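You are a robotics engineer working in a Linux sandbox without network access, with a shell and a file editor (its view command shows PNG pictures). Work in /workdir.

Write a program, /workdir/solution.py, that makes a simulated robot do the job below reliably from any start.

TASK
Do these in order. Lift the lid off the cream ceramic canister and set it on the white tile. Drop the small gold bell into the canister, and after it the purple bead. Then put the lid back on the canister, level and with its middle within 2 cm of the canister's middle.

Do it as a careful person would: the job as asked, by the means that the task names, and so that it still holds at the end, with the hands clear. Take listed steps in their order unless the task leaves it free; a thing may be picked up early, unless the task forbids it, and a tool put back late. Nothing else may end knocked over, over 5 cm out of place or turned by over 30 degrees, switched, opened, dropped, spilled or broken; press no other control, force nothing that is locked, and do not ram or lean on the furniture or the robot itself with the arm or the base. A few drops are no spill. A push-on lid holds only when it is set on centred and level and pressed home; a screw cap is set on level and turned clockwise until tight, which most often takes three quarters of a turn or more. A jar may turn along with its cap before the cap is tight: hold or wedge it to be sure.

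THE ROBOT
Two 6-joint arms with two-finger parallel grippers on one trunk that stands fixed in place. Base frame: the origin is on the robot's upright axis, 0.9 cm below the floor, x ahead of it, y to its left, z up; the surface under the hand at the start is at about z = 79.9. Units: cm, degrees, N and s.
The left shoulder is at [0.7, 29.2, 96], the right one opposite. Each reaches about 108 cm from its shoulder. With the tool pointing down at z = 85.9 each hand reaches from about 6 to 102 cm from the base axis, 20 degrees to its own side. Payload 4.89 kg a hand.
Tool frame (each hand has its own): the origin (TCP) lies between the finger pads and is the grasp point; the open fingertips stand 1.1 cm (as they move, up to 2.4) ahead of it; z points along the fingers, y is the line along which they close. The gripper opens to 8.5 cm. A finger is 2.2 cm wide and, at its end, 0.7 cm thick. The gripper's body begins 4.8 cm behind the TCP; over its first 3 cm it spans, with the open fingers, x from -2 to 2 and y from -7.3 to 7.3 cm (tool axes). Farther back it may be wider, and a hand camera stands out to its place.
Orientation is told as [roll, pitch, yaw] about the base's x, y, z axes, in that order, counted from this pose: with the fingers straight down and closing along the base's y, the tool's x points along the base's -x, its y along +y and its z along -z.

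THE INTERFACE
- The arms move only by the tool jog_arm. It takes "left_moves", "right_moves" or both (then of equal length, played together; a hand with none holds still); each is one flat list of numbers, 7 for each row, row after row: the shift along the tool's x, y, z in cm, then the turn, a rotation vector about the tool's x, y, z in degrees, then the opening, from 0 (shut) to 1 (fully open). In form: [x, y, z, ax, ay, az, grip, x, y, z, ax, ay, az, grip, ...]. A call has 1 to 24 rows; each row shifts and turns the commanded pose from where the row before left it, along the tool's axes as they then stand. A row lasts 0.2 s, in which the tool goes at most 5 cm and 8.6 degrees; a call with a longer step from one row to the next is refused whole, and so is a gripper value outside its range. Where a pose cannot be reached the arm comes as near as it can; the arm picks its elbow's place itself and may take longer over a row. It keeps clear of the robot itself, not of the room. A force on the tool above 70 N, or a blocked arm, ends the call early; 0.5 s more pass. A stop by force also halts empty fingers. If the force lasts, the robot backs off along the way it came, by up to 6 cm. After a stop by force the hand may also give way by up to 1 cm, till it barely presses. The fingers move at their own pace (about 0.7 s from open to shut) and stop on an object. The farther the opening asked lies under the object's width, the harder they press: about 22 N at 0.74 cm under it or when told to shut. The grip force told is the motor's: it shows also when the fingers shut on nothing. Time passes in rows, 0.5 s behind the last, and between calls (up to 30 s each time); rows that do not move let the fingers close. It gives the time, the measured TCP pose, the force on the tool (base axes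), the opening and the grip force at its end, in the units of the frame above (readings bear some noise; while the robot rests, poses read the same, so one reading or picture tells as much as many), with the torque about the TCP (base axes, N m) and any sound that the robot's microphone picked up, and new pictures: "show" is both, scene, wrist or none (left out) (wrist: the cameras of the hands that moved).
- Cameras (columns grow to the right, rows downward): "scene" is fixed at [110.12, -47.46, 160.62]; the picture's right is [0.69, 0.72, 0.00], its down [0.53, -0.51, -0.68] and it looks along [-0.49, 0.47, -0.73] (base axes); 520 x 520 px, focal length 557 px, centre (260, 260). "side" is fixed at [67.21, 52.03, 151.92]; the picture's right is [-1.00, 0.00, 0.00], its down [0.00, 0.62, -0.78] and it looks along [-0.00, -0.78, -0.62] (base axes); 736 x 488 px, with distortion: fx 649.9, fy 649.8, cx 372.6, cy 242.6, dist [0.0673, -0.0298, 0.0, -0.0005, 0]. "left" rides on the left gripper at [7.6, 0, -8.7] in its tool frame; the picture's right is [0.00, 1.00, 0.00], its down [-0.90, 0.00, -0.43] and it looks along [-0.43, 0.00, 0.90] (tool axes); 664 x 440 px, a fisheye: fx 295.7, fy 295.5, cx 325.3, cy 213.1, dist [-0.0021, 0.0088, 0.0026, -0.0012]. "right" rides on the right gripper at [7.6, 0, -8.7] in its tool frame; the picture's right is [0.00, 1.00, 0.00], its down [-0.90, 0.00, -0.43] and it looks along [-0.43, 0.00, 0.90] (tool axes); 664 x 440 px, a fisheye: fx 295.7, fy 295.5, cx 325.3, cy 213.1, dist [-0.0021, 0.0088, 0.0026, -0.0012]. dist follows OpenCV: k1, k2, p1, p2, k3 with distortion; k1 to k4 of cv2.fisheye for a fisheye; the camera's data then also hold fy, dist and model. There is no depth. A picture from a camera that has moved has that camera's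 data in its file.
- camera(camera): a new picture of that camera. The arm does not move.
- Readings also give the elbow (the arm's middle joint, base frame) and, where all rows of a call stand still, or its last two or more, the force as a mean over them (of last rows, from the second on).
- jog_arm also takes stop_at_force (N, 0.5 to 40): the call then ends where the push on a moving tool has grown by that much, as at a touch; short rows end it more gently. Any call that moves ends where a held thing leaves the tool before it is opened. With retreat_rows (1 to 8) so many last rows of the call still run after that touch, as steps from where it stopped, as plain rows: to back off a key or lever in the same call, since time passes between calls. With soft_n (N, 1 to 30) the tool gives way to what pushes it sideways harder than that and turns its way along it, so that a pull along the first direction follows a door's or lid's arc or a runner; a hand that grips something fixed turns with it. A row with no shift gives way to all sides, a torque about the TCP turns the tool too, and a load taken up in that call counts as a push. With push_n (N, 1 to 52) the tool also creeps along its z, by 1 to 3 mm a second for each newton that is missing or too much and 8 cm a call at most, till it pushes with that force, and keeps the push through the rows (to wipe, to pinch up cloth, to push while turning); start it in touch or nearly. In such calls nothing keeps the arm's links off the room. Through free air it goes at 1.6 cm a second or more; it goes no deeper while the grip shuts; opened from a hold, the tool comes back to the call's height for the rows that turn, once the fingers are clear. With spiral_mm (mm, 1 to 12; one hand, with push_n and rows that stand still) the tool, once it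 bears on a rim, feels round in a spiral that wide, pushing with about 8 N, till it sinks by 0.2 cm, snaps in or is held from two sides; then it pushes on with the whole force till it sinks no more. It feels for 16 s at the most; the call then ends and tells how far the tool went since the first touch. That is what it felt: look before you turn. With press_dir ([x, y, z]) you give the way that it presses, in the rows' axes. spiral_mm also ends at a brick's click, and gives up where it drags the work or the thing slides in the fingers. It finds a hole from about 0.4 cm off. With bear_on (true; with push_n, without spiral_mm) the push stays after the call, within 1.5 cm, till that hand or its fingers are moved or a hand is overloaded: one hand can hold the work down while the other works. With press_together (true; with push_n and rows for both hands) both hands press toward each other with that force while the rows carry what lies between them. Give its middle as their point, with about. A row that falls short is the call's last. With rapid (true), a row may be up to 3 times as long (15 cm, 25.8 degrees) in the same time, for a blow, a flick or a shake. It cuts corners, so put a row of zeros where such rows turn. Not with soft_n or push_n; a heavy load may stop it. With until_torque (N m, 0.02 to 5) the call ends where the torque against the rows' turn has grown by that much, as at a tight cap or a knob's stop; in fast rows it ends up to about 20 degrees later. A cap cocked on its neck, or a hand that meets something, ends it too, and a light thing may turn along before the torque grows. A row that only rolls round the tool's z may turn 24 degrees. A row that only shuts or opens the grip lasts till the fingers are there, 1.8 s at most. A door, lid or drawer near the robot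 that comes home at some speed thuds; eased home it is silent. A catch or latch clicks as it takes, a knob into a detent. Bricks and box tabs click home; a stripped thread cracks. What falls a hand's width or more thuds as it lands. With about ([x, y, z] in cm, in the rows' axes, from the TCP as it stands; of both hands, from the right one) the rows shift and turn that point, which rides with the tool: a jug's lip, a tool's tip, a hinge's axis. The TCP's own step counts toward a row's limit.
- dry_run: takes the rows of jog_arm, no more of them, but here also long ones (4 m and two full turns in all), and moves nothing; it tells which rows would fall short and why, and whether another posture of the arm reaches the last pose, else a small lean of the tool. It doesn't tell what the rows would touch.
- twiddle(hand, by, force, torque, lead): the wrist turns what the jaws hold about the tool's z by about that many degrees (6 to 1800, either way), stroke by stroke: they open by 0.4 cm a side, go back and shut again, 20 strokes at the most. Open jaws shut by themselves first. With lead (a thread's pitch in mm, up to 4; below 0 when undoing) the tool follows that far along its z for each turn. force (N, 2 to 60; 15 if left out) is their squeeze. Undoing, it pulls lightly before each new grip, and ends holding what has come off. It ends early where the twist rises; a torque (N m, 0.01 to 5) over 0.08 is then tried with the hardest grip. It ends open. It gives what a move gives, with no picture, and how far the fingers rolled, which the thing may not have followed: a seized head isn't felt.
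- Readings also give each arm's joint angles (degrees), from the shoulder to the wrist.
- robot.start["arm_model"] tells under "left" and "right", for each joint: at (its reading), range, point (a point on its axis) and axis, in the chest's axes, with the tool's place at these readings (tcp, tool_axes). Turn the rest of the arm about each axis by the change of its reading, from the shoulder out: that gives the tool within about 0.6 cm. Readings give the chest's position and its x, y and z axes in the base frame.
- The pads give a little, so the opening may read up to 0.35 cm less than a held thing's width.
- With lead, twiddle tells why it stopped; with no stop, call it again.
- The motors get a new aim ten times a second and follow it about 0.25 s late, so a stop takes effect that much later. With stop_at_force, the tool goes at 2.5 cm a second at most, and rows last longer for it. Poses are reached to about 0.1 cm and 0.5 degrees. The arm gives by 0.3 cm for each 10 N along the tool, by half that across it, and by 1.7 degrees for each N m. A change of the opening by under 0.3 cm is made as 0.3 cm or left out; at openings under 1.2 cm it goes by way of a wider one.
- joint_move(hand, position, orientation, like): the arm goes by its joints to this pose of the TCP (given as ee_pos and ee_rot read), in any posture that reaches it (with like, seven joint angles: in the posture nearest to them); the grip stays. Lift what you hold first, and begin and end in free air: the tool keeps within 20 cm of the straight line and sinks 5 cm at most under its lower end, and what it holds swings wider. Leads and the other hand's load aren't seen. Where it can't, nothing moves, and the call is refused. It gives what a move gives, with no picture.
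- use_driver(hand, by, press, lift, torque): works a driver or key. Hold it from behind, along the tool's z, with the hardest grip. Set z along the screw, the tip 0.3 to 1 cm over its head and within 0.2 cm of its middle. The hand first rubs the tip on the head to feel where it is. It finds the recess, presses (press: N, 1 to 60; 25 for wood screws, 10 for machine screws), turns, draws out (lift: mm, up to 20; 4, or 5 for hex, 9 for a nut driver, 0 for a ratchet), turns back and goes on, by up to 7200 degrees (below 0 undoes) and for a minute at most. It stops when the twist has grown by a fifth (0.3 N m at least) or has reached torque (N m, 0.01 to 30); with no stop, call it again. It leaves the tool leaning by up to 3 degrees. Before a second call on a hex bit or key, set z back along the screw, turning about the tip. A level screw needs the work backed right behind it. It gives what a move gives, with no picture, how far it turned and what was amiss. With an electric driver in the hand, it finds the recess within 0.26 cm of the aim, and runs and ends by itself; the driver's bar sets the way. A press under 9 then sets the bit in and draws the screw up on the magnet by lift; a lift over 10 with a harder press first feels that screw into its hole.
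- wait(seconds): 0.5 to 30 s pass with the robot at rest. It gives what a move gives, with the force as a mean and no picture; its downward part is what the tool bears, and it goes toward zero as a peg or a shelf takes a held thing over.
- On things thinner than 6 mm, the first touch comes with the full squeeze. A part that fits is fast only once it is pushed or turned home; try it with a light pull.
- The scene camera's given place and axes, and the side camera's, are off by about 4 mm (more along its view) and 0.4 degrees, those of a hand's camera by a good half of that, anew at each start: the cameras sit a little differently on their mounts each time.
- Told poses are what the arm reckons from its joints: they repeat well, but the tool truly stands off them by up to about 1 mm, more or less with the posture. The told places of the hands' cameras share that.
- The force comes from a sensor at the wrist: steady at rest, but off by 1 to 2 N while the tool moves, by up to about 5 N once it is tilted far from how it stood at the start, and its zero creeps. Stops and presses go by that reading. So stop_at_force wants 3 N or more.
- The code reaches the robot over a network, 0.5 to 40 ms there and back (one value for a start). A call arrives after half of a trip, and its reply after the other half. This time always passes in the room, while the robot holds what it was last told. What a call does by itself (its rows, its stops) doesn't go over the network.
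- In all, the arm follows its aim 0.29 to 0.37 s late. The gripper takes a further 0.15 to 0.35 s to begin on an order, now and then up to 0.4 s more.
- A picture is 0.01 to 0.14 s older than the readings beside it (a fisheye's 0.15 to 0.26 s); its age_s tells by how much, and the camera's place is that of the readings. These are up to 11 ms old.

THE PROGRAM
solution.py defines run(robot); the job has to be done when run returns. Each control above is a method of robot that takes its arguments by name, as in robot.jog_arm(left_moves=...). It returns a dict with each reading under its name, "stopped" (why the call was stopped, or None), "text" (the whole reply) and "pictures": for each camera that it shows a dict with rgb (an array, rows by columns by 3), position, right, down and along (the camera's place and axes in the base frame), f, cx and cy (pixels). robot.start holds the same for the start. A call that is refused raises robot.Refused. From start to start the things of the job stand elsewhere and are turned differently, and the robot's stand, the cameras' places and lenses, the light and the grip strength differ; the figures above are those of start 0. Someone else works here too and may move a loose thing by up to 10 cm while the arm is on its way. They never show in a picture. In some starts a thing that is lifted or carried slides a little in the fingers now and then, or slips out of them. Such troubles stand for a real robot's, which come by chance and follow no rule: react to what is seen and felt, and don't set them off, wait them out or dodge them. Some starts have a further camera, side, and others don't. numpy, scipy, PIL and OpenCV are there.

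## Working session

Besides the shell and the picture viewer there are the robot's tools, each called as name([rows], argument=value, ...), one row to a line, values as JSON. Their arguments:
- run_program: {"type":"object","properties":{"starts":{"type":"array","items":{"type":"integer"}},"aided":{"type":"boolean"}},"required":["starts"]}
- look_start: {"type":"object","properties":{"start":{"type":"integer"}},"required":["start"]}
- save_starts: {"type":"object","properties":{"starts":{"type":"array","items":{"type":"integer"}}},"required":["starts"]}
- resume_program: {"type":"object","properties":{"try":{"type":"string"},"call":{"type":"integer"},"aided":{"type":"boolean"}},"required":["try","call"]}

Start 0 reads:
clock: 0.0
left_ee_pos: [46.13, 10.88, 116.92]
left_ee_rot: [0.0, 0.0, 0.0]
left_contact_force: [0.0, 0.0, 0.0]
left_wrist_torque: [0.0, 0.0, 0.0]
left_width: 8.53
left_gripper_force: 0.1
left_joint angles: [22.5, -0.2, 0.0, 86.3, 86.2, 90.0, 22.5]
left_elbow: [5.61, 41.4, 138.49]
right_ee_pos: [51.18, -22.87, 113.49]
right_ee_rot: [0.0, 0.0, 0.0]
right_contact_force: [0.0, 0.0, 0.0]
right_wrist_torque: [0.0, 0.0, 0.0]
right_width: 8.53
right_gripper_force: 0.0
right_joint angles: [7.1, -2.7, 0.0, 93.8, 91.1, 90.0, 7.1]
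right_elbow: [3.9, -41.59, 138.5]
chest position: [0.01, 0.0, 96.0]
chest axes: [[1.0, 0.0, 0.0], [0.0, 1.0, 0.0], [0.0, 0.0, 1.0]]
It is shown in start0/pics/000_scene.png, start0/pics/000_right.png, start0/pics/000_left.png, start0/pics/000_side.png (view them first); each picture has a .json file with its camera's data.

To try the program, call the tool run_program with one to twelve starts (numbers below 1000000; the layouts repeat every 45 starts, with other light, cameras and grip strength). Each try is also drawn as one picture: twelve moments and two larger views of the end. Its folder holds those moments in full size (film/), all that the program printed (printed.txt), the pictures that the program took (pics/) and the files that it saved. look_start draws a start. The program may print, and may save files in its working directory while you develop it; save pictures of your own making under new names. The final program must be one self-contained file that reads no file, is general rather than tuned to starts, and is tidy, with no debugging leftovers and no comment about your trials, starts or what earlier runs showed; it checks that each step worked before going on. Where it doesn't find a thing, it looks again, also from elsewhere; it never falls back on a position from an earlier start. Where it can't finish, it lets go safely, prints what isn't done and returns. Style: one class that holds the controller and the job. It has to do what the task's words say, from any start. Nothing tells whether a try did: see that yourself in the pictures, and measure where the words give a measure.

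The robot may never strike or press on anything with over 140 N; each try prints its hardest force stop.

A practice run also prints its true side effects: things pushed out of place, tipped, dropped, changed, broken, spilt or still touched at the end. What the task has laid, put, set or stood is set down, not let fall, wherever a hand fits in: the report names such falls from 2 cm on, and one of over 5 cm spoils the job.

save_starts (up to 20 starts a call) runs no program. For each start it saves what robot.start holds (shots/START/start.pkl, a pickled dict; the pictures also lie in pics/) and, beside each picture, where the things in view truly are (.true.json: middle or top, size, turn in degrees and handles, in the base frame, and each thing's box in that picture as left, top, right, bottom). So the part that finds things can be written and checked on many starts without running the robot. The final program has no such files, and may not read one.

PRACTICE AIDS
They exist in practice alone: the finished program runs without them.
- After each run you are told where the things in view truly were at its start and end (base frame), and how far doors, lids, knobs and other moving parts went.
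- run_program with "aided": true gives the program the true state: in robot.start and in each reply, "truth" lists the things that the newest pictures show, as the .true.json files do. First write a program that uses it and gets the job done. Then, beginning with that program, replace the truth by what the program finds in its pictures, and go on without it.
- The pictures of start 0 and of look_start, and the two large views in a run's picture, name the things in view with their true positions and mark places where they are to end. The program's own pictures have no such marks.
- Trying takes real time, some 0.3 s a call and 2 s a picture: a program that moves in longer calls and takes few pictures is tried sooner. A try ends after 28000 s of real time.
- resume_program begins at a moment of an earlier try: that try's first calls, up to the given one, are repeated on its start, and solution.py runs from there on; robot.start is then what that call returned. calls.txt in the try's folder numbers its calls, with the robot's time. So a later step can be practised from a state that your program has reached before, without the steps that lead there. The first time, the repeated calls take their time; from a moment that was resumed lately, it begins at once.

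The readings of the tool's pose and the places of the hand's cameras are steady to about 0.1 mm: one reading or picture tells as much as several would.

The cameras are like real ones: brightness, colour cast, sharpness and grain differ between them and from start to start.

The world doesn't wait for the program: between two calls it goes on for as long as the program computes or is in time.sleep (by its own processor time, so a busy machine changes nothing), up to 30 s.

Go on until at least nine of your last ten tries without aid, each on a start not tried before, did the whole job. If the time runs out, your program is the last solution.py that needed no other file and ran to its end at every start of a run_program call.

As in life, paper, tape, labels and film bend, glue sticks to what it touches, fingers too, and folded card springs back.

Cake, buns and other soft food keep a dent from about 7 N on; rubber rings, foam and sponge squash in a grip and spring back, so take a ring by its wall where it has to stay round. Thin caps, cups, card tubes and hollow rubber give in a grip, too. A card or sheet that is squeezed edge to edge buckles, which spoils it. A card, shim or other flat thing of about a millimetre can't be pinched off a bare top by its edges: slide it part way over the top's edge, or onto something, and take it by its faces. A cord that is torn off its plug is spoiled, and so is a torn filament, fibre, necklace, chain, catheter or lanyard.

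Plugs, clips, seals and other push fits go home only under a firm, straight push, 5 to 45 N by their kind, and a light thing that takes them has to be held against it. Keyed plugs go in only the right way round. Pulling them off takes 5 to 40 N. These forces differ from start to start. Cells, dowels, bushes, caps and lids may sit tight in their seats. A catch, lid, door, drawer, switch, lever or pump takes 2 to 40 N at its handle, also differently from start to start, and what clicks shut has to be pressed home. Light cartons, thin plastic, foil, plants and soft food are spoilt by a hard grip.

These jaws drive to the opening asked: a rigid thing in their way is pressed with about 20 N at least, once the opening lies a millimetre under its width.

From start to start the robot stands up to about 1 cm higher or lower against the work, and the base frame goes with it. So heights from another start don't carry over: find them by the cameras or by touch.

```bash
cd /workdir && ls -laR . | head -50 && cat start0/pics/*.json
```

```text
.:
total 16
drwxr-xr-x  4 agent agent 4096 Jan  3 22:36 .
drwxr-xr-x 22 root  root  4096 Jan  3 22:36 ..
drwxr-xr-x  2 agent agent 4096 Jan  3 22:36 pics
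drwxr-xr-x  3 agent agent 4096 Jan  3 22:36 start0

./pics:
total 8
drwxr-xr-x 2 agent agent 4096 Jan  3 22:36 .
drwxr-xr-x 4 agent agent 4096 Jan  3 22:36 ..

./start0:
total 12
drwxr-xr-x 3 agent agent 4096 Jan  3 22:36 .
drwxr-xr-x 4 agent agent 4096 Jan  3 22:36 ..
drwxr-xr-x 2 agent agent 4096 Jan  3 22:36 pics

./start0/pics:
total 1800
drwxr-xr-x 2 agent agent   4096 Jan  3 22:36 .
drwxr-xr-x 3 agent agent   4096 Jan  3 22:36 ..
-rw-r--r-- 1 agent agent    269 Jan  1  1970 000_left.json
-rw-r--r-- 1 agent agent 373578 Jan  1  1970 000_left.png
-rw-r--r-- 1 agent agent    271 Jan  1  1970 000_right.json
-rw-r--r-- 1 agent agent 402279 Jan  1  1970 000_right.png
-rw-r--r-- 1 agent agent    196 Jan  1  1970 000_scene.json
-rw-r--r-- 1 agent agent 492585 Jan  1  1970 000_scene.png
-rw-r--r-- 1 agent agent    268 Jan  1  1970 000_side.json
-rw-r--r-- 1 agent agent 538379 Jan  1  1970 000_side.png
{"position": [38.47, 10.88, 125.58], "right": [-0.0017, 1.0, -0.0002], "down": [0.9023, 0.0015, 0.431], "along": [0.431, 0.0005, -0.9023], "f": 295.7, "cx": 325.3, "cy": 213.1, "fy": 295.5, "dist": [-0.0021, 0.0088, 0.0026, -0.0012], "model": "fisheye", "age_s": 0.253}{"position": [43.61, -22.85, 122.2], "right": [-0.0016, 1.0, -0.0002], "down": [0.9026, 0.0016, 0.4305], "along": [0.4305, 0.0006, -0.9026], "f": 295.7, "cx": 325.3, "cy": 213.1, "fy": 295.5, "dist": [-0.0021, 0.0088, 0.0026, -0.0012], "model": "fisheye", "age_s": 0.183}{"position": [110.12, -47.46, 160.62], "right": [0.6908, 0.723, 0.0], "down": [0.5314, -0.5077, -0.6781], "along": [-0.4903, 0.4685, -0.7349], "f": 556.6, "cx": 260.0, "cy": 260.0, "age_s": 0.024}{"position": [67.21, 52.03, 151.92], "right": [-1.0, 0.0038, 0.0], "down": [0.0024, 0.6211, -0.7837], "along": [-0.003, -0.7837, -0.6211], "f": 649.9, "cx":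 372.6, "cy": 242.6, "fy": 649.8, "dist": [0.0673, -0.0298, 0.0, -0.0005, 0], "model": "radial", "age_s": 0.021}
```

View /workdir/start0/pics/000_scene.png

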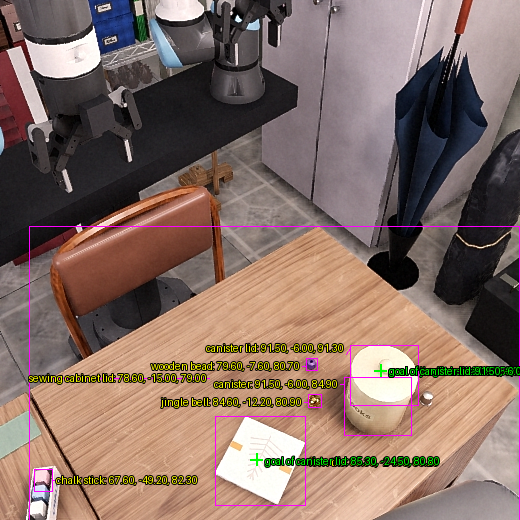

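View /workdir/start0/pics/000_right.png

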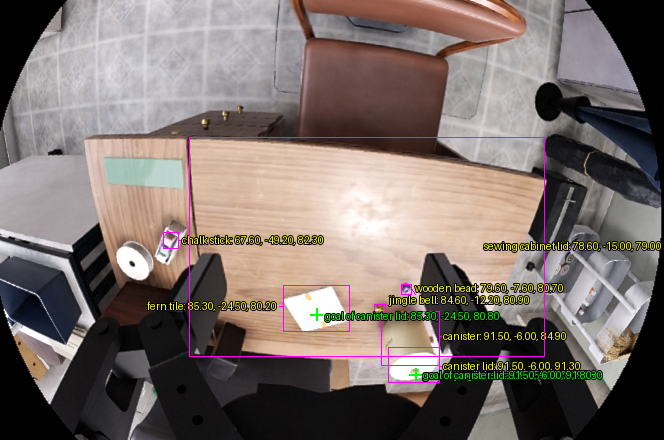

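View /workdir/start0/pics/000_left.png

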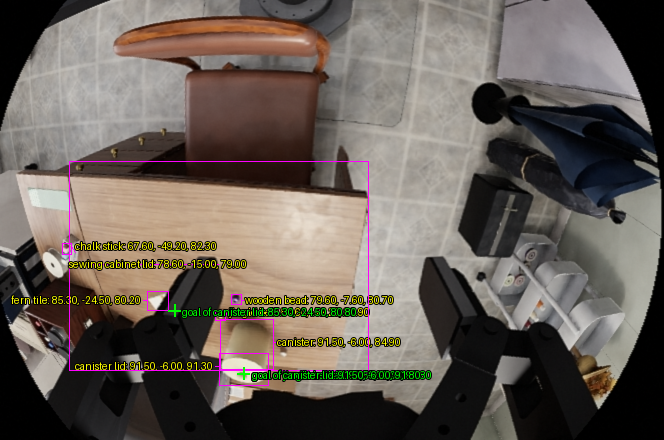

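View /workdir/start0/pics/000_side.png

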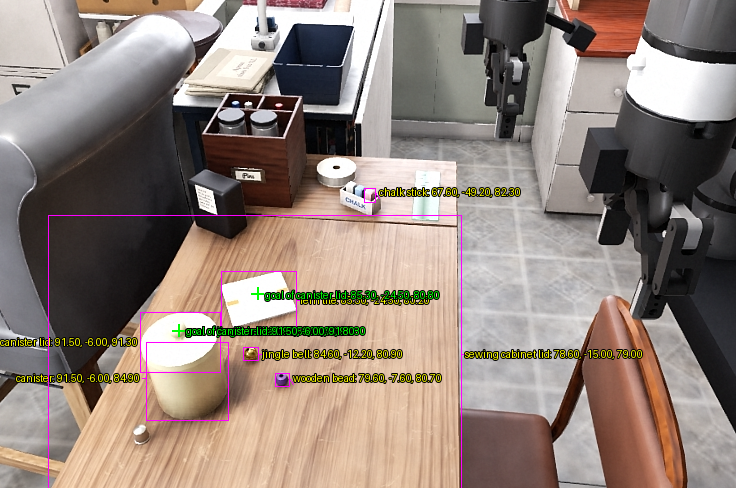

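save_starts(starts=[0,1,2,3,4,5,6,7,8,9,10,11,12,13,14,15,16,17,18,19])

```text
shots/0: start.pkl, pics/000_scene.true.json, pics/000_right.true.json, pics/000_left.true.json, pics/000_side.true.json
shots/1: start.pkl, pics/000_scene.true.json, pics/000_right.true.json, pics/000_left.true.json, pics/000_side.true.json
shots/2: start.pkl, pics/000_scene.true.json, pics/000_right.true.json, pics/000_left.true.json, pics/000_side.true.json
shots/3: start.pkl, pics/000_scene.true.json, pics/000_right.true.json, pics/000_left.true.json, pics/000_side.true.json
shots/4: start.pkl, pics/000_scene.true.json, pics/000_right.true.json, pics/000_left.true.json, pics/000_side.true.json
shots/5: start.pkl, pics/000_scene.true.json, pics/000_right.true.json, pics/000_left.true.json, pics/000_side.true.json
shots/6: start.pkl, pics/000_scene.true.json, pics/000_right.true.json, pics/000_left.true.json, pics/000_side.true.json
shots/7: start.pkl, pics/000_scene.true.json, pics/000_right.true.json, pics/000_left.true.json, pics/000_side.true.json
shots/8: start.pkl, pics/000_scene.true.json, pics/000_right.true.json, pics/000_left.true.json, pics/000_side.true.json
shots/9: start.pkl, pics/000_scene.true.json, pics/000_right.true.json, pics/000_left.true.json, pics/000_side.true.json
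shots/10: start.pkl, pics/000_scene.true.json, pics/000_right.true.json, pics/000_left.true.json, pics/000_side.true.json
shots/11: start.pkl, pics/000_scene.true.json, pics/000_right.true.json, pics/000_left.true.json, pics/000_side.true.json
shots/12: start.pkl, pics/000_scene.true.json, pics/000_right.true.json, pics/000_left.true.json, pics/000_side.true.json
shots/13: start.pkl, pics/000_scene.true.json, pics/000_right.true.json, pics/000_left.true.json, pics/000_side.true.json
shots/14: start.pkl, pics/000_scene.true.json, pics/000_right.true.json, pics/000_left.true.json, pics/000_side.true.json
shots/15: start.pkl, pics/000_scene.true.json, pics/000_right.true.json, pics/000_left.true.json, pics/000_side.true.json
shots/16: start.pkl, pics/000_scene.true.json, pics/000_right.true.json, pics/000_left.true.json, pics/000_side.true.json
shots/17: start.pkl, pics/000_scene.true.json, pics/000_right.true.json, pics/000_left.true.json, pics/000_side.true.json
shots/18: start.pkl, pics/000_scene.true.json, pics/000_right.true.json, pics/000_left.true.json, pics/000_side.true.json
shots/19: start.pkl, pics/000_scene.true.json, pics/000_right.true.json, pics/000_left.true.json, pics/000_side.true.json
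```

```bash
cd /workdir; ls -R shots | head -40; nproc; free -g; python3 -c "import cv2, scipy, numpy; print(cv2.__version__, scipy.__version__, numpy.__version__)"; pip list 2>/dev/null
```

```text
shots:
0
1
10
11
12
13
14
15
16
17
18
19
2
3
4
5
6
7
8
9

shots/0:
pics
start.pkl

shots/0/pics:
000_left.json
000_left.png
000_left.true.json
000_right.json
000_right.png
000_right.true.json
000_scene.json
000_scene.png
000_scene.true.json
000_side.json
000_side.png
000_side.true.json

2
               total        used        free      shared  buff/cache   available
Mem:               3           0           3           0           0           3
Swap:              0           0           0
4.12.0 1.16.1 2.3.5
```

```bash
cd /workdir && cat shots/0/pics/000_scene.true.json; echo; cat shots/1/pics/000_scene.true.json; echo; python3 -c "
import pickle
d=pickle.load(open('shots/0/start.pkl','rb'))
for k,v in d.items():
    if k=='pictures':
        for c,p in v.items(): print(c,{a:(b if a!='rgb' else b.shape) for a,b in p.items()})
    else: print(k,v)
"; python3 --version; python3 -c "help('modules')" 2>/dev/null | head -90
```

```text
{"time_s": 0.0, "things": [{"name": "canister lid", "centre": [91.5, -6.0, 91.3], "size": [9.3, 9.3, 3.8], "yaw": -5.0, "tilt": 0, "foot_top_z": [89.4, 93.2], "box": [350, 345, 418, 405]}, {"name": "fern tile", "centre": [85.3, -24.5, 80.2], "size": [10.0, 10.0, 0.6], "yaw": -159.0, "tilt": 0, "foot_top_z": [79.9, 80.5], "box": [215, 416, 305, 505]}, {"name": "jingle bell", "centre": [84.6, -12.2, 80.9], "size": [1.4, 1.2, 2.0], "yaw": 130.0, "tilt": 0, "foot_top_z": [79.9, 81.8], "box": [308, 394, 321, 407]}, {"name": "canister", "centre": [91.5, -6.0, 84.9], "size": [9.2, 9.2, 10.0], "yaw": -5.0, "tilt": 0, "foot_top_z": [79.9, 89.9], "box":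 [344, 377, 411, 435]}, {"name": "wooden bead", "centre": [79.6, -7.6, 80.7], "size": [1.6, 1.9, 1.6], "yaw": -120.0, "tilt": 0, "foot_top_z": [79.9, 81.5], "box": [306, 358, 317, 370]}, {"name": "chalk stick", "centre": [67.6, -49.2, 82.3], "size": [1.6, 1.6, 4.0], "yaw": 144.0, "tilt": 0, "foot_top_z": [80.3, 84.3], "box": [34, 469, 52, 491]}, {"name": "sewing cabinet lid", "centre": [78.6, -15.0, 79.0], "handles": [[52.5, -34.2, 79.0]], "moves": "turns", "axis": [-1.0, 0.1, 0.0], "pivot": [105.7, 14.0, 77.9], "now": -0.0, "shut_open": [0.0, 180.0], "box": [29, 226, 519, 520]}]}
{"time_s": 0.0, "things": [{"name": "canister lid", "centre": [94.0, -4.4, 90.5], "size": [9.3, 9.3, 3.8], "yaw": 66.0, "tilt": 0, "foot_top_z": [88.6, 92.4], "box": [141, 328, 213, 383]}, {"name": "fern tile", "centre": [94.5, -18.7, 79.4], "size": [10.0, 10.0, 0.6], "yaw": 7.0, "tilt": 0, "foot_top_z": [79.1, 79.7], "box": [57, 343, 143, 406]}, {"name": "jingle bell", "centre": [84.0, 17.2, 80.0], "size": [1.4, 1.2, 2.0], "yaw": 111.0, "tilt": 0, "foot_top_z": [79.1, 81.0], "box": [344, 407, 360, 421]}, {"name": "canister", "centre": [94.0, -4.4, 84.1], "size": [9.2, 9.2, 10.0], "yaw": 66.0, "tilt": 0, "foot_top_z": [79.1, 89.1], "box": [144, 363, 215, 433]}, {"name": "wooden bead", "centre": [93.9, 14.8, 79.9], "size": [1.6, 1.9, 1.6], "yaw": -56.0, "tilt": 0, "foot_top_z": [79.1, 80.7], "box": [297, 452, 312, 468]}]}
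stopped None
text clock: 0.0
left_ee_pos: [46.13, 10.88, 116.92]
left_ee_rot: [0.0, 0.0, 0.0]
left_contact_force: [0.0, 0.0, 0.0]
left_wrist_torque: [0.0, 0.0, 0.0]
left_width: 8.53
left_gripper_force: 0.1
left_joint angles: [22.5, -0.2, 0.0, 86.3, 86.2, 90.0, 22.5]
left_elbow: [5.61, 41.4, 138.49]
right_ee_pos: [51.18, -22.87, 113.49]
right_ee_rot: [0.0, 0.0, 0.0]
right_contact_force: [0.0, 0.0, 0.0]
right_wrist_torque: [0.0, 0.0, 0.0]
right_width: 8.53
right_gripper_force: 0.0
right_joint angles: [7.1, -2.7, 0.0, 93.8, 91.1, 90.0, 7.1]
right_elbow: [3.9, -41.59, 138.5]
chest position: [0.01, 0.0, 96.0]
chest axes: [[1.0, 0.0, 0.0], [0.0, 1.0, 0.0], [0.0, 0.0, 1.0]]
clock 0.0
left_ee_pos [46.13, 10.88, 116.92]
left_ee_rot [0.0, 0.0, 0.0]
left_contact_force [0.0, 0.0, 0.0]
left_wrist_torque [0.0, 0.0, 0.0]
left_width 8.53
left_gripper_force 0.1
left_joint angles [22.5, -0.2, 0.0, 86.3, 86.2, 90.0, 22.5]
left_elbow [5.61, 41.4, 138.49]
right_ee_pos [51.18, -22.87, 113.49]
right_ee_rot [0.0, 0.0, 0.0]
right_contact_force [0.0, 0.0, 0.0]
right_wrist_torque [0.0, 0.0, 0.0]
right_width 8.53
right_gripper_force 0.0
right_joint angles [7.1, -2.7, 0.0, 93.8, 91.1, 90.0, 7.1]
right_elbow [3.9, -41.59, 138.5]
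chest position [0.01, 0.0, 96.0]
chest axes [[1.0, 0.0, 0.0], [0.0, 1.0, 0.0], [0.0, 0.0, 1.0]]
scene {'position': array([110.12, -47.46, 160.62]), 'right': array([0.6908, 0.723 , 0.    ]), 'down': array([ 0.5314, -0.5077, -0.6781]), 'along': array([-0.4903,  0.4685, -0.7349]), 'f': 556.6, 'cx': 260.0, 'cy': 260.0, 'age_s': 0.024, 'rgb': (520, 520, 3)}
right {'position': array([ 43.61, -22.85, 122.2 ]), 'right': array([-1.6e-03,  1.0e+00, -2.0e-04]), 'down': array([0.9026, 0.0016, 0.4305]), 'along': array([ 4.305e-01,  6.000e-04, -9.026e-01]), 'f': 295.7, 'cx': 325.3, 'cy': 213.1, 'fy': 295.5, 'dist': array([-0.0021,  0.0088,  0.0026, -0.0012]), 'model': 'fisheye', 'age_s': 0.183, 'rgb': (440, 664, 3)}
left {'position': array([ 38.47,  10.88, 125.58]), 'right': array([-1.7e-03,  1.0e+00, -2.0e-04]), 'down': array([0.9023, 0.0015, 0.431 ]), 'along': array([ 4.310e-01,  5.000e-04, -9.023e-01]), 'f': 295.7, 'cx': 325.3, 'cy': 213.1, 'fy': 295.5, 'dist': array([-0.0021,  0.0088,  0.0026, -0.0012]), 'model': 'fisheye', 'age_s': 0.253, 'rgb': (440, 664, 3)}
side {'position': array([ 67.21,  52.03, 151.92]), 'right': array([-1.    ,  0.0038,  0.    ]), 'down': array([ 0.0024,  0.6211, -0.7837]), 'along': array([-0.003 , -0.7837, -0.6211]), 'f': 649.9, 'cx': 372.6, 'cy': 242.6, 'fy': 649.8, 'dist': array([ 0.0673, -0.0298,  0.    , -0.0005,  0.    ]), 'model': 'radial', 'age_s': 0.021, 'rgb': (488, 736, 3)}
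arm_model {'left': {'at': [22.49, -0.17, 0.0, 86.33, 86.17, 90.01, 22.48], 'range': [[-170.0, 170.0], [-95.0, 112.0], [0.0, 0.0], [2.0, 164.0], [-66.0, 273.0], [-170.0, 170.0], [-175.0, 175.0]], 'point': [[6.0, 42.0, 0.0], [0.72, 29.25, 0.0], [0.72, 29.25, 0.0], [5.62, 41.4, 42.5], [41.75, 26.44, 45.13], [36.9, 14.71, 45.13], [46.14, 10.88, 35.13]], 'axis': [[0.0, 0.0, -1.0], [0.3825, 0.924, 0.0], [0.0, 0.0, 0.0], [0.3825, 0.924, 0.0], [-0.3825, -0.924, 0.0], [0.924, -0.3825, 0.0002], [-0.0002, -0.0001, 1.0]], 'slides': [False, False, False, False, False, False, False], 'tcp': [46.14, 10.89, 20.93], 'tool_axes': [[-1.0, 0.0001, -0.0002], [0.0001, 1.0, 0.0001], [0.0002, 0.0001, -1.0]]}, 'right': {'at': [7.09, -2.71, 0.0, 93.81, 91.09, 89.99, 7.11], 'range': [[-170.0, 170.0], [-95.0, 112.0], [0.0, 0.0], [2.0, 164.0], [-66.0, 273.0], [-170.0, 170.0], [-175.0, 175.0]], 'point': [[6.0, -42.0, 0.0], [4.3, -28.31, 0.0], [4.3, -28.31, 0.0], [3.92, -41.55, 42.45], [42.82, -36.72, 41.7], [41.25, -24.11, 41.7], [51.17, -22.88, 31.7]], 'axis': [[0.0, 0.0, 1.0], [-0.1234, 0.9924, 0.0], [0.0, 0.0, 0.0], [-0.1234, 0.9924, 0.0], [0.1234, -0.9924, 0.0], [-0.9924, -0.1234, 0.0002], [-0.0002, 0.0001, -1.0]], 'slides': [False, False, False, False, False, False, False], 'tcp': [51.17, -22.88, 17.49], 'tool_axes': [[-1.0, 0.0003, 0.0002], [0.0003, 1.0, 0.0001], [-0.0002, 0.0001, -1.0]]}}
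Python 3.13.15

Please wait a moment while I gather a list of all available modules...

OpenGL              _stat               fcntl               readline
PIL                 _statistics         filecmp             reprlib
__future__          _string             fileinput           resource
__hello__           _strptime           fnmatch             rlcompleter
__phello__          _struct             fractions           robot_link
_abc                _suggestions        fsspec              runpy
_aix_support        _symtable           ftplib              sched
_android_support    _sysconfig          functools           scipy
_apple_support      _sysconfigdata__linux_x86_64-linux-gnu gc                  secrets
_ast                _testbuffer         genericpath         select
_asyncio            _testcapi           getopt              selectors
_bisect             _testclinic         getpass             shelve
_blake2             _testclinic_limited gettext             shlex
_bz2                _testexternalinspection glfw                shutil
_codecs             _testimportmultiple glob                signal
_codecs_cn          _testinternalcapi   graphlib            site
_codecs_hk          _testlimitedcapi    grp                 smtplib
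_codecs_iso2022     _testmultiphase     gzip                socket
_codecs_jp          _testsinglephase    hashlib             socketserver
_codecs_kr          _thread             heapq               sqlite3
_codecs_tw          _threading_local    hmac                sre_compile
_collections        _tokenize           html                sre_constants
_collections_abc    _tracemalloc        http                sre_parse
_colorize           _typing             idlelib             ssl
_compat_pickle      _uuid               imaplib             stat
_compression        _warnings           importlib           statistics
_contextvars        _weakref            importlib_resources string
_csv                _weakrefset         inspect             stringprep
_ctypes             _xxtestfuzz         io                  struct
_ctypes_test        _zoneinfo           ipaddress           subprocess
_curses             abc                 itertools           symtable
_curses_panel       absl                json                sys
_datetime           antigravity         keyword             sysconfig
_dbm                argparse            linecache           syslog
_decimal            array               locale              tabnanny
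_elementtree        ast                 logging             tarfile
_functools          asyncio             lzma                tempfile
_gdbm               atexit              mailbox             termios
_hashlib            base64              marshal             test
_heapq              bdb                 math                textwrap
_imp                binascii            mimetypes           this
_interpchannels     bisect              mmap                threading
_interpqueues       builtins            modulefinder        time
_interpreters       bz2                 mujoco              timeit
_io                 cProfile            multiprocessing     tkinter
_ios_support        calendar            netrc               token
_json               cmath               ntpath              tokenize
_locale             cmd                 nturl2path          tomllib
_lsprof             code                numbers             trace
_lzma               codecs              numpy               traceback
_markupbase         codeop              opcode              tracemalloc
_md5                collections         operator            tty
_multibytecodec     colorsys            optparse            turtle
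_multiprocessing    compileall          os                  turtledemo
_opcode             concurrent          pathlib             types
_opcode_metadata    configparser        pdb                 typing
_operator           contextlib          pickle              typing_extensions
_osx_support        contextvars         pickletools         unicodedata
_pickle             copy                pkgutil             unittest
_posixshmem         copyreg             platform            urllib
_posixsubprocess    csv                 plistlib            uuid
_py_abc             ctypes              poplib              venv
_pydatetime         curses              posix               warnings
_pydecimal          cv2                 posixpath           wave
_pyio               dataclasses         pprint              weakref
_pylong             datetime            profile             webbrowser
_pyrepl             dbm                 pstats              wsgiref
_queue              decimal             pty                 xml
_random             difflib             pwd                 xmlrpc
_sha1               dis                 py_compile          xxlimited
_sha2               doctest             pyclbr              xxlimited_35
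_sha3               email               pydoc               xxsubtype
_signal             encodings           pydoc_data          zipapp
_sitebuiltins       ensurepip           pyexpat             zipfile
_socket             enum                queue               zipimport
_sqlite3            errno               quopri              zipp
_sre                etils               random              zlib
_ssl                faulthandler        re                  zoneinfo

Enter any module name to get more help.  Or, type "modules spam" to search
for modules whose name or summary contain the string "spam".
```

```bash
cd /workdir && mkdir -p dev && cat > dev/mont.py <<'E'
import sys,cv2,numpy as np
def mont(ims,cols,labels=None):
    h=max(i.shape[0] for i in ims);w=max(i.shape[1] for i in ims)
    rows=(len(ims)+cols-1)//cols
    M=np.zeros((rows*h,cols*w,3),np.uint8)
    for k,i in enumerate(ims):
        r,c=divmod(k,cols);M[r*h:r*h+i.shape[0],c*w:c*w+i.shape[1]]=i
        if labels: 
            cv2.putText(M,str(labels[k]),(c*w+4,r*h+16),0,0.5,(0,0,0),3);cv2.putText(M,str(labels[k]),(c*w+4,r*h+16),0,0.5,(0,255,255),1)
    return M
if __name__=='__main__':
    out=sys.argv[1];cols=int(sys.argv[2]);fs=sys.argv[3:]
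    cv2.imwrite(out,mont([cv2.imread(f) for f in fs],cols,[f[-32:] for f in fs]))
E
python3 dev/mont.py dev/m1.png 4 shots/{0,1,2,3,4,5,6,7,8,9,10,11}/pics/000_scene.png;python3 dev/mont.py dev/m2.png 4 shots/{12,13,14,15,16,17,18,19}/pics/000_scene.png
```

```text
(no output)
```

View /workdir/dev/m1.png

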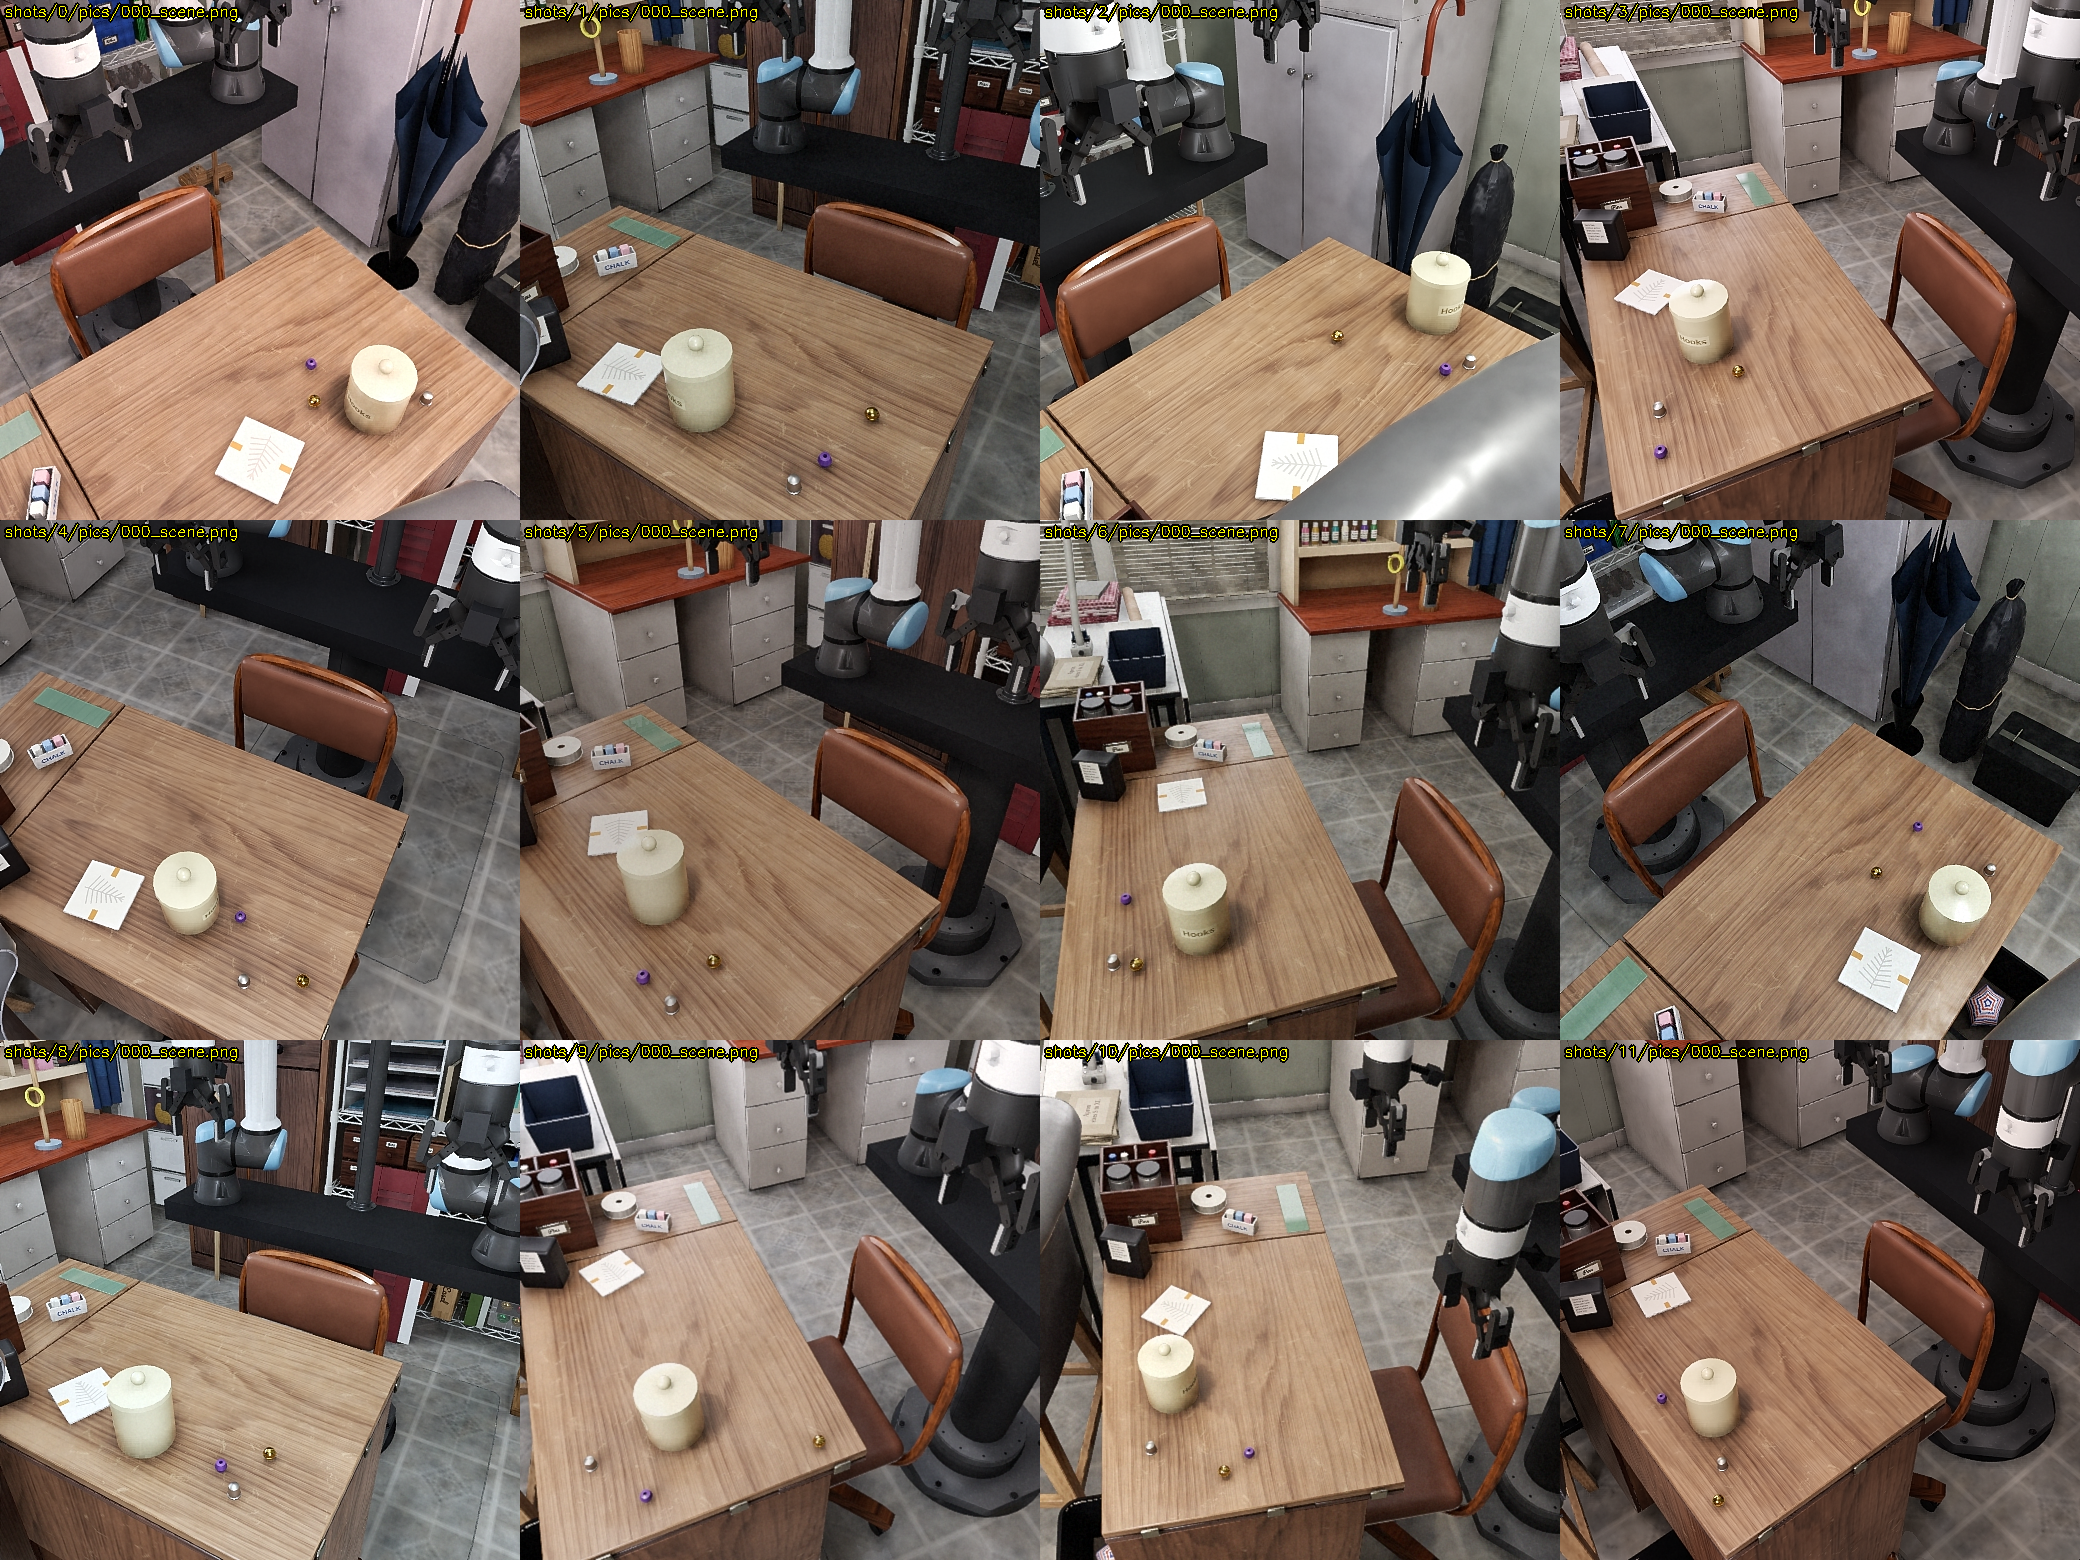

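```bash
cd /workdir && cat > dev/tab.py <<'E'
import json,glob,pickle,os,numpy as np
for s in sorted(map(int,os.listdir('shots'))):
    T={}
    for f in glob.glob(f'shots/{s}/pics/*.true.json'):
        for t in json.load(open(f))['things']: T[t['name']]=t
    d=pickle.load(open(f'shots/{s}/start.pkl','rb'))
    g=lambda n:(T[n]['centre'],T[n]['size']) if n in T else None
    print(s,'can',g('canister'),'lid',g('canister lid')[1],'tile',g('fern tile')[0],'bell',g('jingle bell'),'bead',g('wooden bead'),'tab',T.get('sewing cabinet lid',{}).get('centre'),T.get('sewing cabinet lid',{}).get('axis'))
    print('     L',d['left_ee_pos'],d['left_ee_rot'],'R',d['right_ee_pos'],d['right_ee_rot'],list(d['pictures']),d['pictures']['scene']['position'],d['pictures']['right']['f'],d['pictures']['right']['rgb'].shape,d['pictures']['right'].get('model'),[n for n in T if n not in('canister','canister lid','fern tile','jingle bell','wooden bead','sewing cabinet lid')])
E
python3 dev/tab.py
```

```text
0 can ([91.5, -6.0, 84.9], [9.2, 9.2, 10.0]) lid [9.3, 9.3, 3.8] tile [85.3, -24.5, 80.2] bell ([84.6, -12.2, 80.9], [1.4, 1.2, 2.0]) bead ([79.6, -7.6, 80.7], [1.6, 1.9, 1.6]) tab [78.6, -15.0, 79.0] [-1.0, 0.1, 0.0]
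     L [46.13, 10.88, 116.92] [0.0, 0.0, 0.0] R [51.18, -22.87, 113.49] [0.0, 0.0, 0.0] ['scene', 'right', 'left', 'side'] [110.12 -47.46 160.62] 295.7 (440, 664, 3) fisheye ['chalk stick']
1 can ([94.0, -4.4, 84.1], [9.2, 9.2, 10.0]) lid [9.3, 9.3, 3.8] tile [94.5, -18.7, 79.4] bell ([84.0, 17.2, 80.0], [1.4, 1.2, 2.0]) bead ([93.9, 14.8, 79.9], [1.6, 1.9, 1.6]) tab None None
     L [53.45, 16.9, 118.64] [0.0, 0.1, 0.0] R [52.94, -18.41, 117.68] [0.0, 0.0, 0.0] ['scene', 'right', 'left', 'side'] [136.13  32.55 141.66] 295.7 (440, 664, 3) fisheye []
2 can ([86.8, 17.5, 84.4], [9.2, 9.2, 10.0]) lid [9.3, 9.3, 3.8] tile [86.8, -19.9, 79.7] bell ([77.1, 2.8, 80.4], [1.4, 1.2, 2.0]) bead ([94.3, 7.0, 80.2], [1.6, 1.9, 1.6]) tab [78.9, -5.6, 78.5] [-1.0, 0.09, 0.0]
     L [51.53, 22.15, 117.51] [0.0, 0.1, 0.1] R [60.51, -21.7, 113.42] [0.0, 0.0, 0.0] ['scene', 'right', 'left', 'side'] [114.16 -54.1  143.41] 295.7 (440, 664, 3) fisheye ['chalk stick', 'chalk box', 'quilting ruler', 'pin jar']
3 can ([86.8, 12.4, 84.3], [9.2, 9.2, 10.0]) lid [9.3, 9.3, 3.8] tile [94.2, -5.1, 79.6] bell ([83.2, 20.9, 80.2], [1.4, 1.2, 2.0]) bead ([96.8, 31.3, 80.1], [1.6, 1.9, 1.6]) tab None None
     L [45.84, 32.25, 114.71] [-0.1, 0.1, 0.1] R [53.32, -17.22, 116.4] [0.1, 0.0, 0.0] ['scene', 'right', 'left', 'side'] [ 90.02  78.15 145.88] 295.7 (440, 664, 3) fisheye ['chalk stick', 'quilting ruler']
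4 can ([91.6, 4.1, 83.4], [9.2, 9.2, 10.0]) lid [9.3, 9.3, 3.8] tile [96.3, -10.0, 78.7] bell ([93.9, 25.3, 79.4], [1.4, 1.2, 2.0]) bead ([89.4, 12.1, 79.2], [1.6, 1.9, 1.6]) tab None None
     L [59.27, 29.34, 115.55] [0.0, 0.0, 0.0] R [53.37, -17.22, 111.33] [0.0, 0.0, 0.0] ['scene', 'right', 'left', 'side'] [119.06  30.91 164.16] 295.7 (440, 664, 3) fisheye ['chalk stick', 'quilting ruler', 'chalk box']
5 can ([91.6, -12.4, 84.5], [9.2, 9.2, 10.0]) lid [9.3, 9.3, 3.8] tile [86.6, -30.2, 79.8] bell ([93.6, 2.1, 80.5], [1.4, 1.2, 2.0]) bead ([101.5, -3.1, 80.3], [1.6, 1.9, 1.6]) tab None None
     L [54.1, 14.65, 113.57] [0.0, 0.0, 0.0] R [57.75, -28.93, 118.42] [0.0, 0.0, 0.0] ['scene', 'right', 'left', 'side'] [121.99  40.01 145.84] 295.7 (440, 664, 3) fisheye ['chalk stick']
6 can ([87.9, 18.8, 84.6], [9.2, 9.2, 10.0]) lid [9.3, 9.3, 3.8] tile [92.2, -18.6, 79.9] bell ([97.6, 23.9, 80.6], [1.4, 1.2, 2.0]) bead ([100.6, 10.5, 80.4], [1.6, 1.9, 1.6]) tab None None
     L [49.2, 26.88, 114.28] [0.0, 0.0, 0.1] R [44.54, -16.3, 121.49] [0.0, 0.0, 0.0] ['scene', 'right', 'left', 'side'] [ 81.36  72.36 147.03] 295.7 (440, 664, 3) fisheye []
7 can ([97.6, 10.0, 84.4], [9.2, 9.2, 10.0]) lid [9.3, 9.3, 3.8] tile [94.8, -3.9, 79.7] bell ([83.8, 8.3, 80.4], [1.4, 1.2, 2.0]) bead ([83.2, 20.9, 80.2], [1.6, 1.9, 1.6]) tab None None
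     L [49.52, 26.17, 112.08] [-0.1, 0.0, -0.1] R [54.21, -14.14, 116.16] [-0.1, 0.0, 0.0] ['scene', 'right', 'left', 'side'] [106.38 -30.23 164.55] 295.7 (440, 664, 3) fisheye []
8 can ([94.7, -1.3, 83.4], [9.2, 9.2, 10.0]) lid [9.3, 9.3, 3.8] tile [92.0, -16.4, 78.7] bell ([89.3, 17.8, 79.3], [1.4, 1.2, 2.0]) bead ([94.6, 12.4, 79.2], [1.6, 1.9, 1.6]) tab None None
     L [60.04, 33.96, 114.41] [0.0, -0.1, 0.0] R [53.68, -16.03, 114.47] [0.0, 0.0, 0.0] ['scene', 'right', 'left', 'side'] [137.46  40.99 141.62] 295.7 (440, 664, 3) fisheye ['chalk stick']
9 can ([86.2, 9.3, 84.0], [9.2, 9.2, 10.0]) lid [9.3, 9.3, 3.8] tile [89.5, -31.1, 79.3] bell ([66.1, 20.9, 79.9], [1.4, 1.2, 2.0]) bead ([93.1, 19.3, 79.8], [1.6, 1.9, 1.6]) tab None None
     L [51.06, 23.14, 120.64] [0.0, 0.0, -0.1] R [52.19, -20.62, 114.94] [0.0, 0.1, 0.3] ['scene', 'right', 'left', 'side'] [ 87.01  57.99 156.34] 295.7 (440, 664, 3) fisheye []
10 can ([95.0, -1.4, 84.3], [9.2, 9.2, 10.0]) lid [9.3, 9.3, 3.8] tile [91.3, -21.3, 79.6] bell ([89.3, 16.9, 80.3], [1.4, 1.2, 2.0]) bead ([84.6, 14.6, 80.1], [1.6, 1.9, 1.6]) tab None None
     L [56.53, 24.83, 115.17] [0.0, 0.0, 0.0] R [53.49, -16.85, 116.42] [0.0, 0.0, 0.0] ['scene', 'right', 'left', 'side'] [ 93.6   78.32 184.52] 295.7 (440, 664, 3) fisheye []
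11 can ([94.5, 13.8, 83.9], [9.2, 9.2, 10.0]) lid [9.3, 9.3, 3.8] tile [89.5, -20.4, 79.2] bell ([101.9, 29.3, 79.9], [1.4, 1.2, 2.0]) bead ([100.9, 5.3, 79.7], [1.6, 1.9, 1.6]) tab None None
     L [51.71, 33.0, 117.14] [0.0, 0.0, 0.0] R [46.35, -10.11, 118.26] [0.0, 0.0, 0.0] ['scene', 'right', 'left', 'side'] [119.47  84.79 181.75] 295.7 (440, 664, 3) fisheye []
12 can ([87.3, 10.1, 83.8], [9.2, 9.2, 10.0]) lid [9.3, 9.3, 3.8] tile [85.8, -7.2, 79.1] bell ([79.3, 19.7, 79.8], [1.4, 1.2, 2.0]) bead ([82.4, 21.6, 79.6], [1.6, 1.9, 1.6]) tab None None
     L [58.82, 38.93, 115.36] [0.0, 0.0, 0.0] R [53.41, -17.03, 111.8] [0.0, 0.0, 0.0] ['scene', 'right', 'left', 'side'] [120.79 -22.36 156.29] 295.7 (440, 664, 3) fisheye ['chalk stick', 'quilting ruler', 'chalk box']
13 can ([87.3, 4.9, 83.2], [9.2, 9.2, 10.0]) lid [9.3, 9.3, 3.8] tile [86.1, -13.3, 78.5] bell ([84.5, 29.8, 79.2], [1.4, 1.2, 2.0]) bead ([93.1, 17.3, 79.0], [1.6, 1.9, 1.6]) tab None None
     L [51.77, 21.51, 114.01] [0.0, 0.0, 0.0] R [45.21, -14.38, 120.17] [0.0, 0.0, 0.0] ['scene', 'right', 'left', 'side'] [ 81.84  69.53 149.67] 295.7 (440, 664, 3) fisheye []
14 can ([89.6, 10.5, 84.9], [9.2, 9.2, 10.0]) lid [9.3, 9.3, 3.8] tile [87.6, -3.1, 80.2] bell ([95.3, 18.5, 80.9], [1.4, 1.2, 2.0]) bead ([102.4, 10.9, 80.7], [1.6, 1.9, 1.6]) tab None None
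     L [50.78, 23.72, 116.71] [0.0, 0.0, 0.0] R [62.07, -24.27, 113.43] [0.0, 0.0, 0.0] ['scene', 'right', 'left', 'side'] [105.15  51.81 161.98] 295.7 (440, 664, 3) fisheye ['chalk stick', 'quilting ruler', 'chalk box', 'pin jar', 'ribbon spool']
15 can ([87.1, 4.5, 83.9], [9.2, 9.2, 10.0]) lid [9.3, 9.3, 3.8] tile [94.0, -10.1, 79.2] bell ([84.3, -5.7, 79.9], [1.4, 1.2, 2.0]) bead ([100.7, 3.0, 79.7], [1.6, 1.9, 1.6]) tab None None
     L [54.15, 27.22, 116.59] [-0.1, 0.2, 0.0] R [50.14, -25.05, 117.48] [0.0, 0.0, 0.0] ['scene', 'right', 'left', 'side'] [108.88 -52.76 158.34] 295.7 (440, 664, 3) fisheye ['quilting ruler', 'chalk stick']
16 can ([85.6, -5.2, 84.6], [9.2, 9.2, 10.0]) lid [9.3, 9.3, 3.8] tile [86.5, -20.9, 79.9] bell ([85.7, 8.3, 80.6], [1.4, 1.2, 2.0]) bead ([94.3, -7.2, 80.4], [1.6, 1.9, 1.6]) tab None None
     L [53.64, 16.24, 117.58] [0.0, 0.0, 0.0] R [52.16, -20.43, 114.32] [0.0, 0.0, 0.0] ['scene', 'right', 'left', 'side'] [107.85  45.55 150.49] 295.7 (440, 664, 3) fisheye ['chalk stick']
17 can ([90.7, 8.0, 85.0], [9.2, 9.2, 10.0]) lid [9.3, 9.3, 3.8] tile [96.3, -8.0, 80.3] bell ([101.2, 15.1, 80.9], [1.4, 1.2, 2.0]) bead ([97.9, 20.0, 80.8], [1.6, 1.9, 1.6]) tab None None
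     L [54.94, 24.15, 113.28] [-0.1, 0.1, -0.1] R [52.86, -18.58, 116.69] [0.0, 0.0, 0.0] ['scene', 'right', 'left', 'side'] [ 85.59  62.23 156.97] 295.7 (440, 664, 3) fisheye []
18 can ([99.5, 9.1, 83.7], [9.2, 9.2, 10.0]) lid [9.3, 9.3, 3.8] tile [96.1, -7.7, 79.0] bell ([94.1, 29.2, 79.7], [1.4, 1.2, 2.0]) bead ([100.0, 25.1, 79.5], [1.6, 1.9, 1.6]) tab None None
     L [50.66, 35.12, 113.6] [0.0, 0.0, 0.1] R [54.36, -13.77, 115.17] [0.0, 0.0, 0.0] ['scene', 'right', 'left', 'side'] [137.91  20.08 159.21] 295.7 (440, 664, 3) fisheye []
19 can ([80.2, 29.0, 84.6], [9.2, 9.2, 10.0]) lid [9.3, 9.3, 3.8] tile [84.5, -13.3, 79.9] bell ([64.5, 34.0, 80.6], [1.4, 1.2, 2.0]) bead ([95.8, 13.0, 80.4], [1.6, 1.9, 1.6]) tab None None
     L [56.54, 43.33, 114.84] [0.0, 0.0, 0.0] R [47.26, -4.13, 113.11] [0.0, 0.0, 0.0] ['scene', 'right', 'left', 'side'] [100.99  74.93 147.63] 295.7 (440, 664, 3) fisheye []
```

```bash
cd /workdir && python3 dev/mont.py dev/m3.png 3 shots/{0,1,2,3,4,5,6,7,8}/pics/000_side.png
```

```text
(no output)
```

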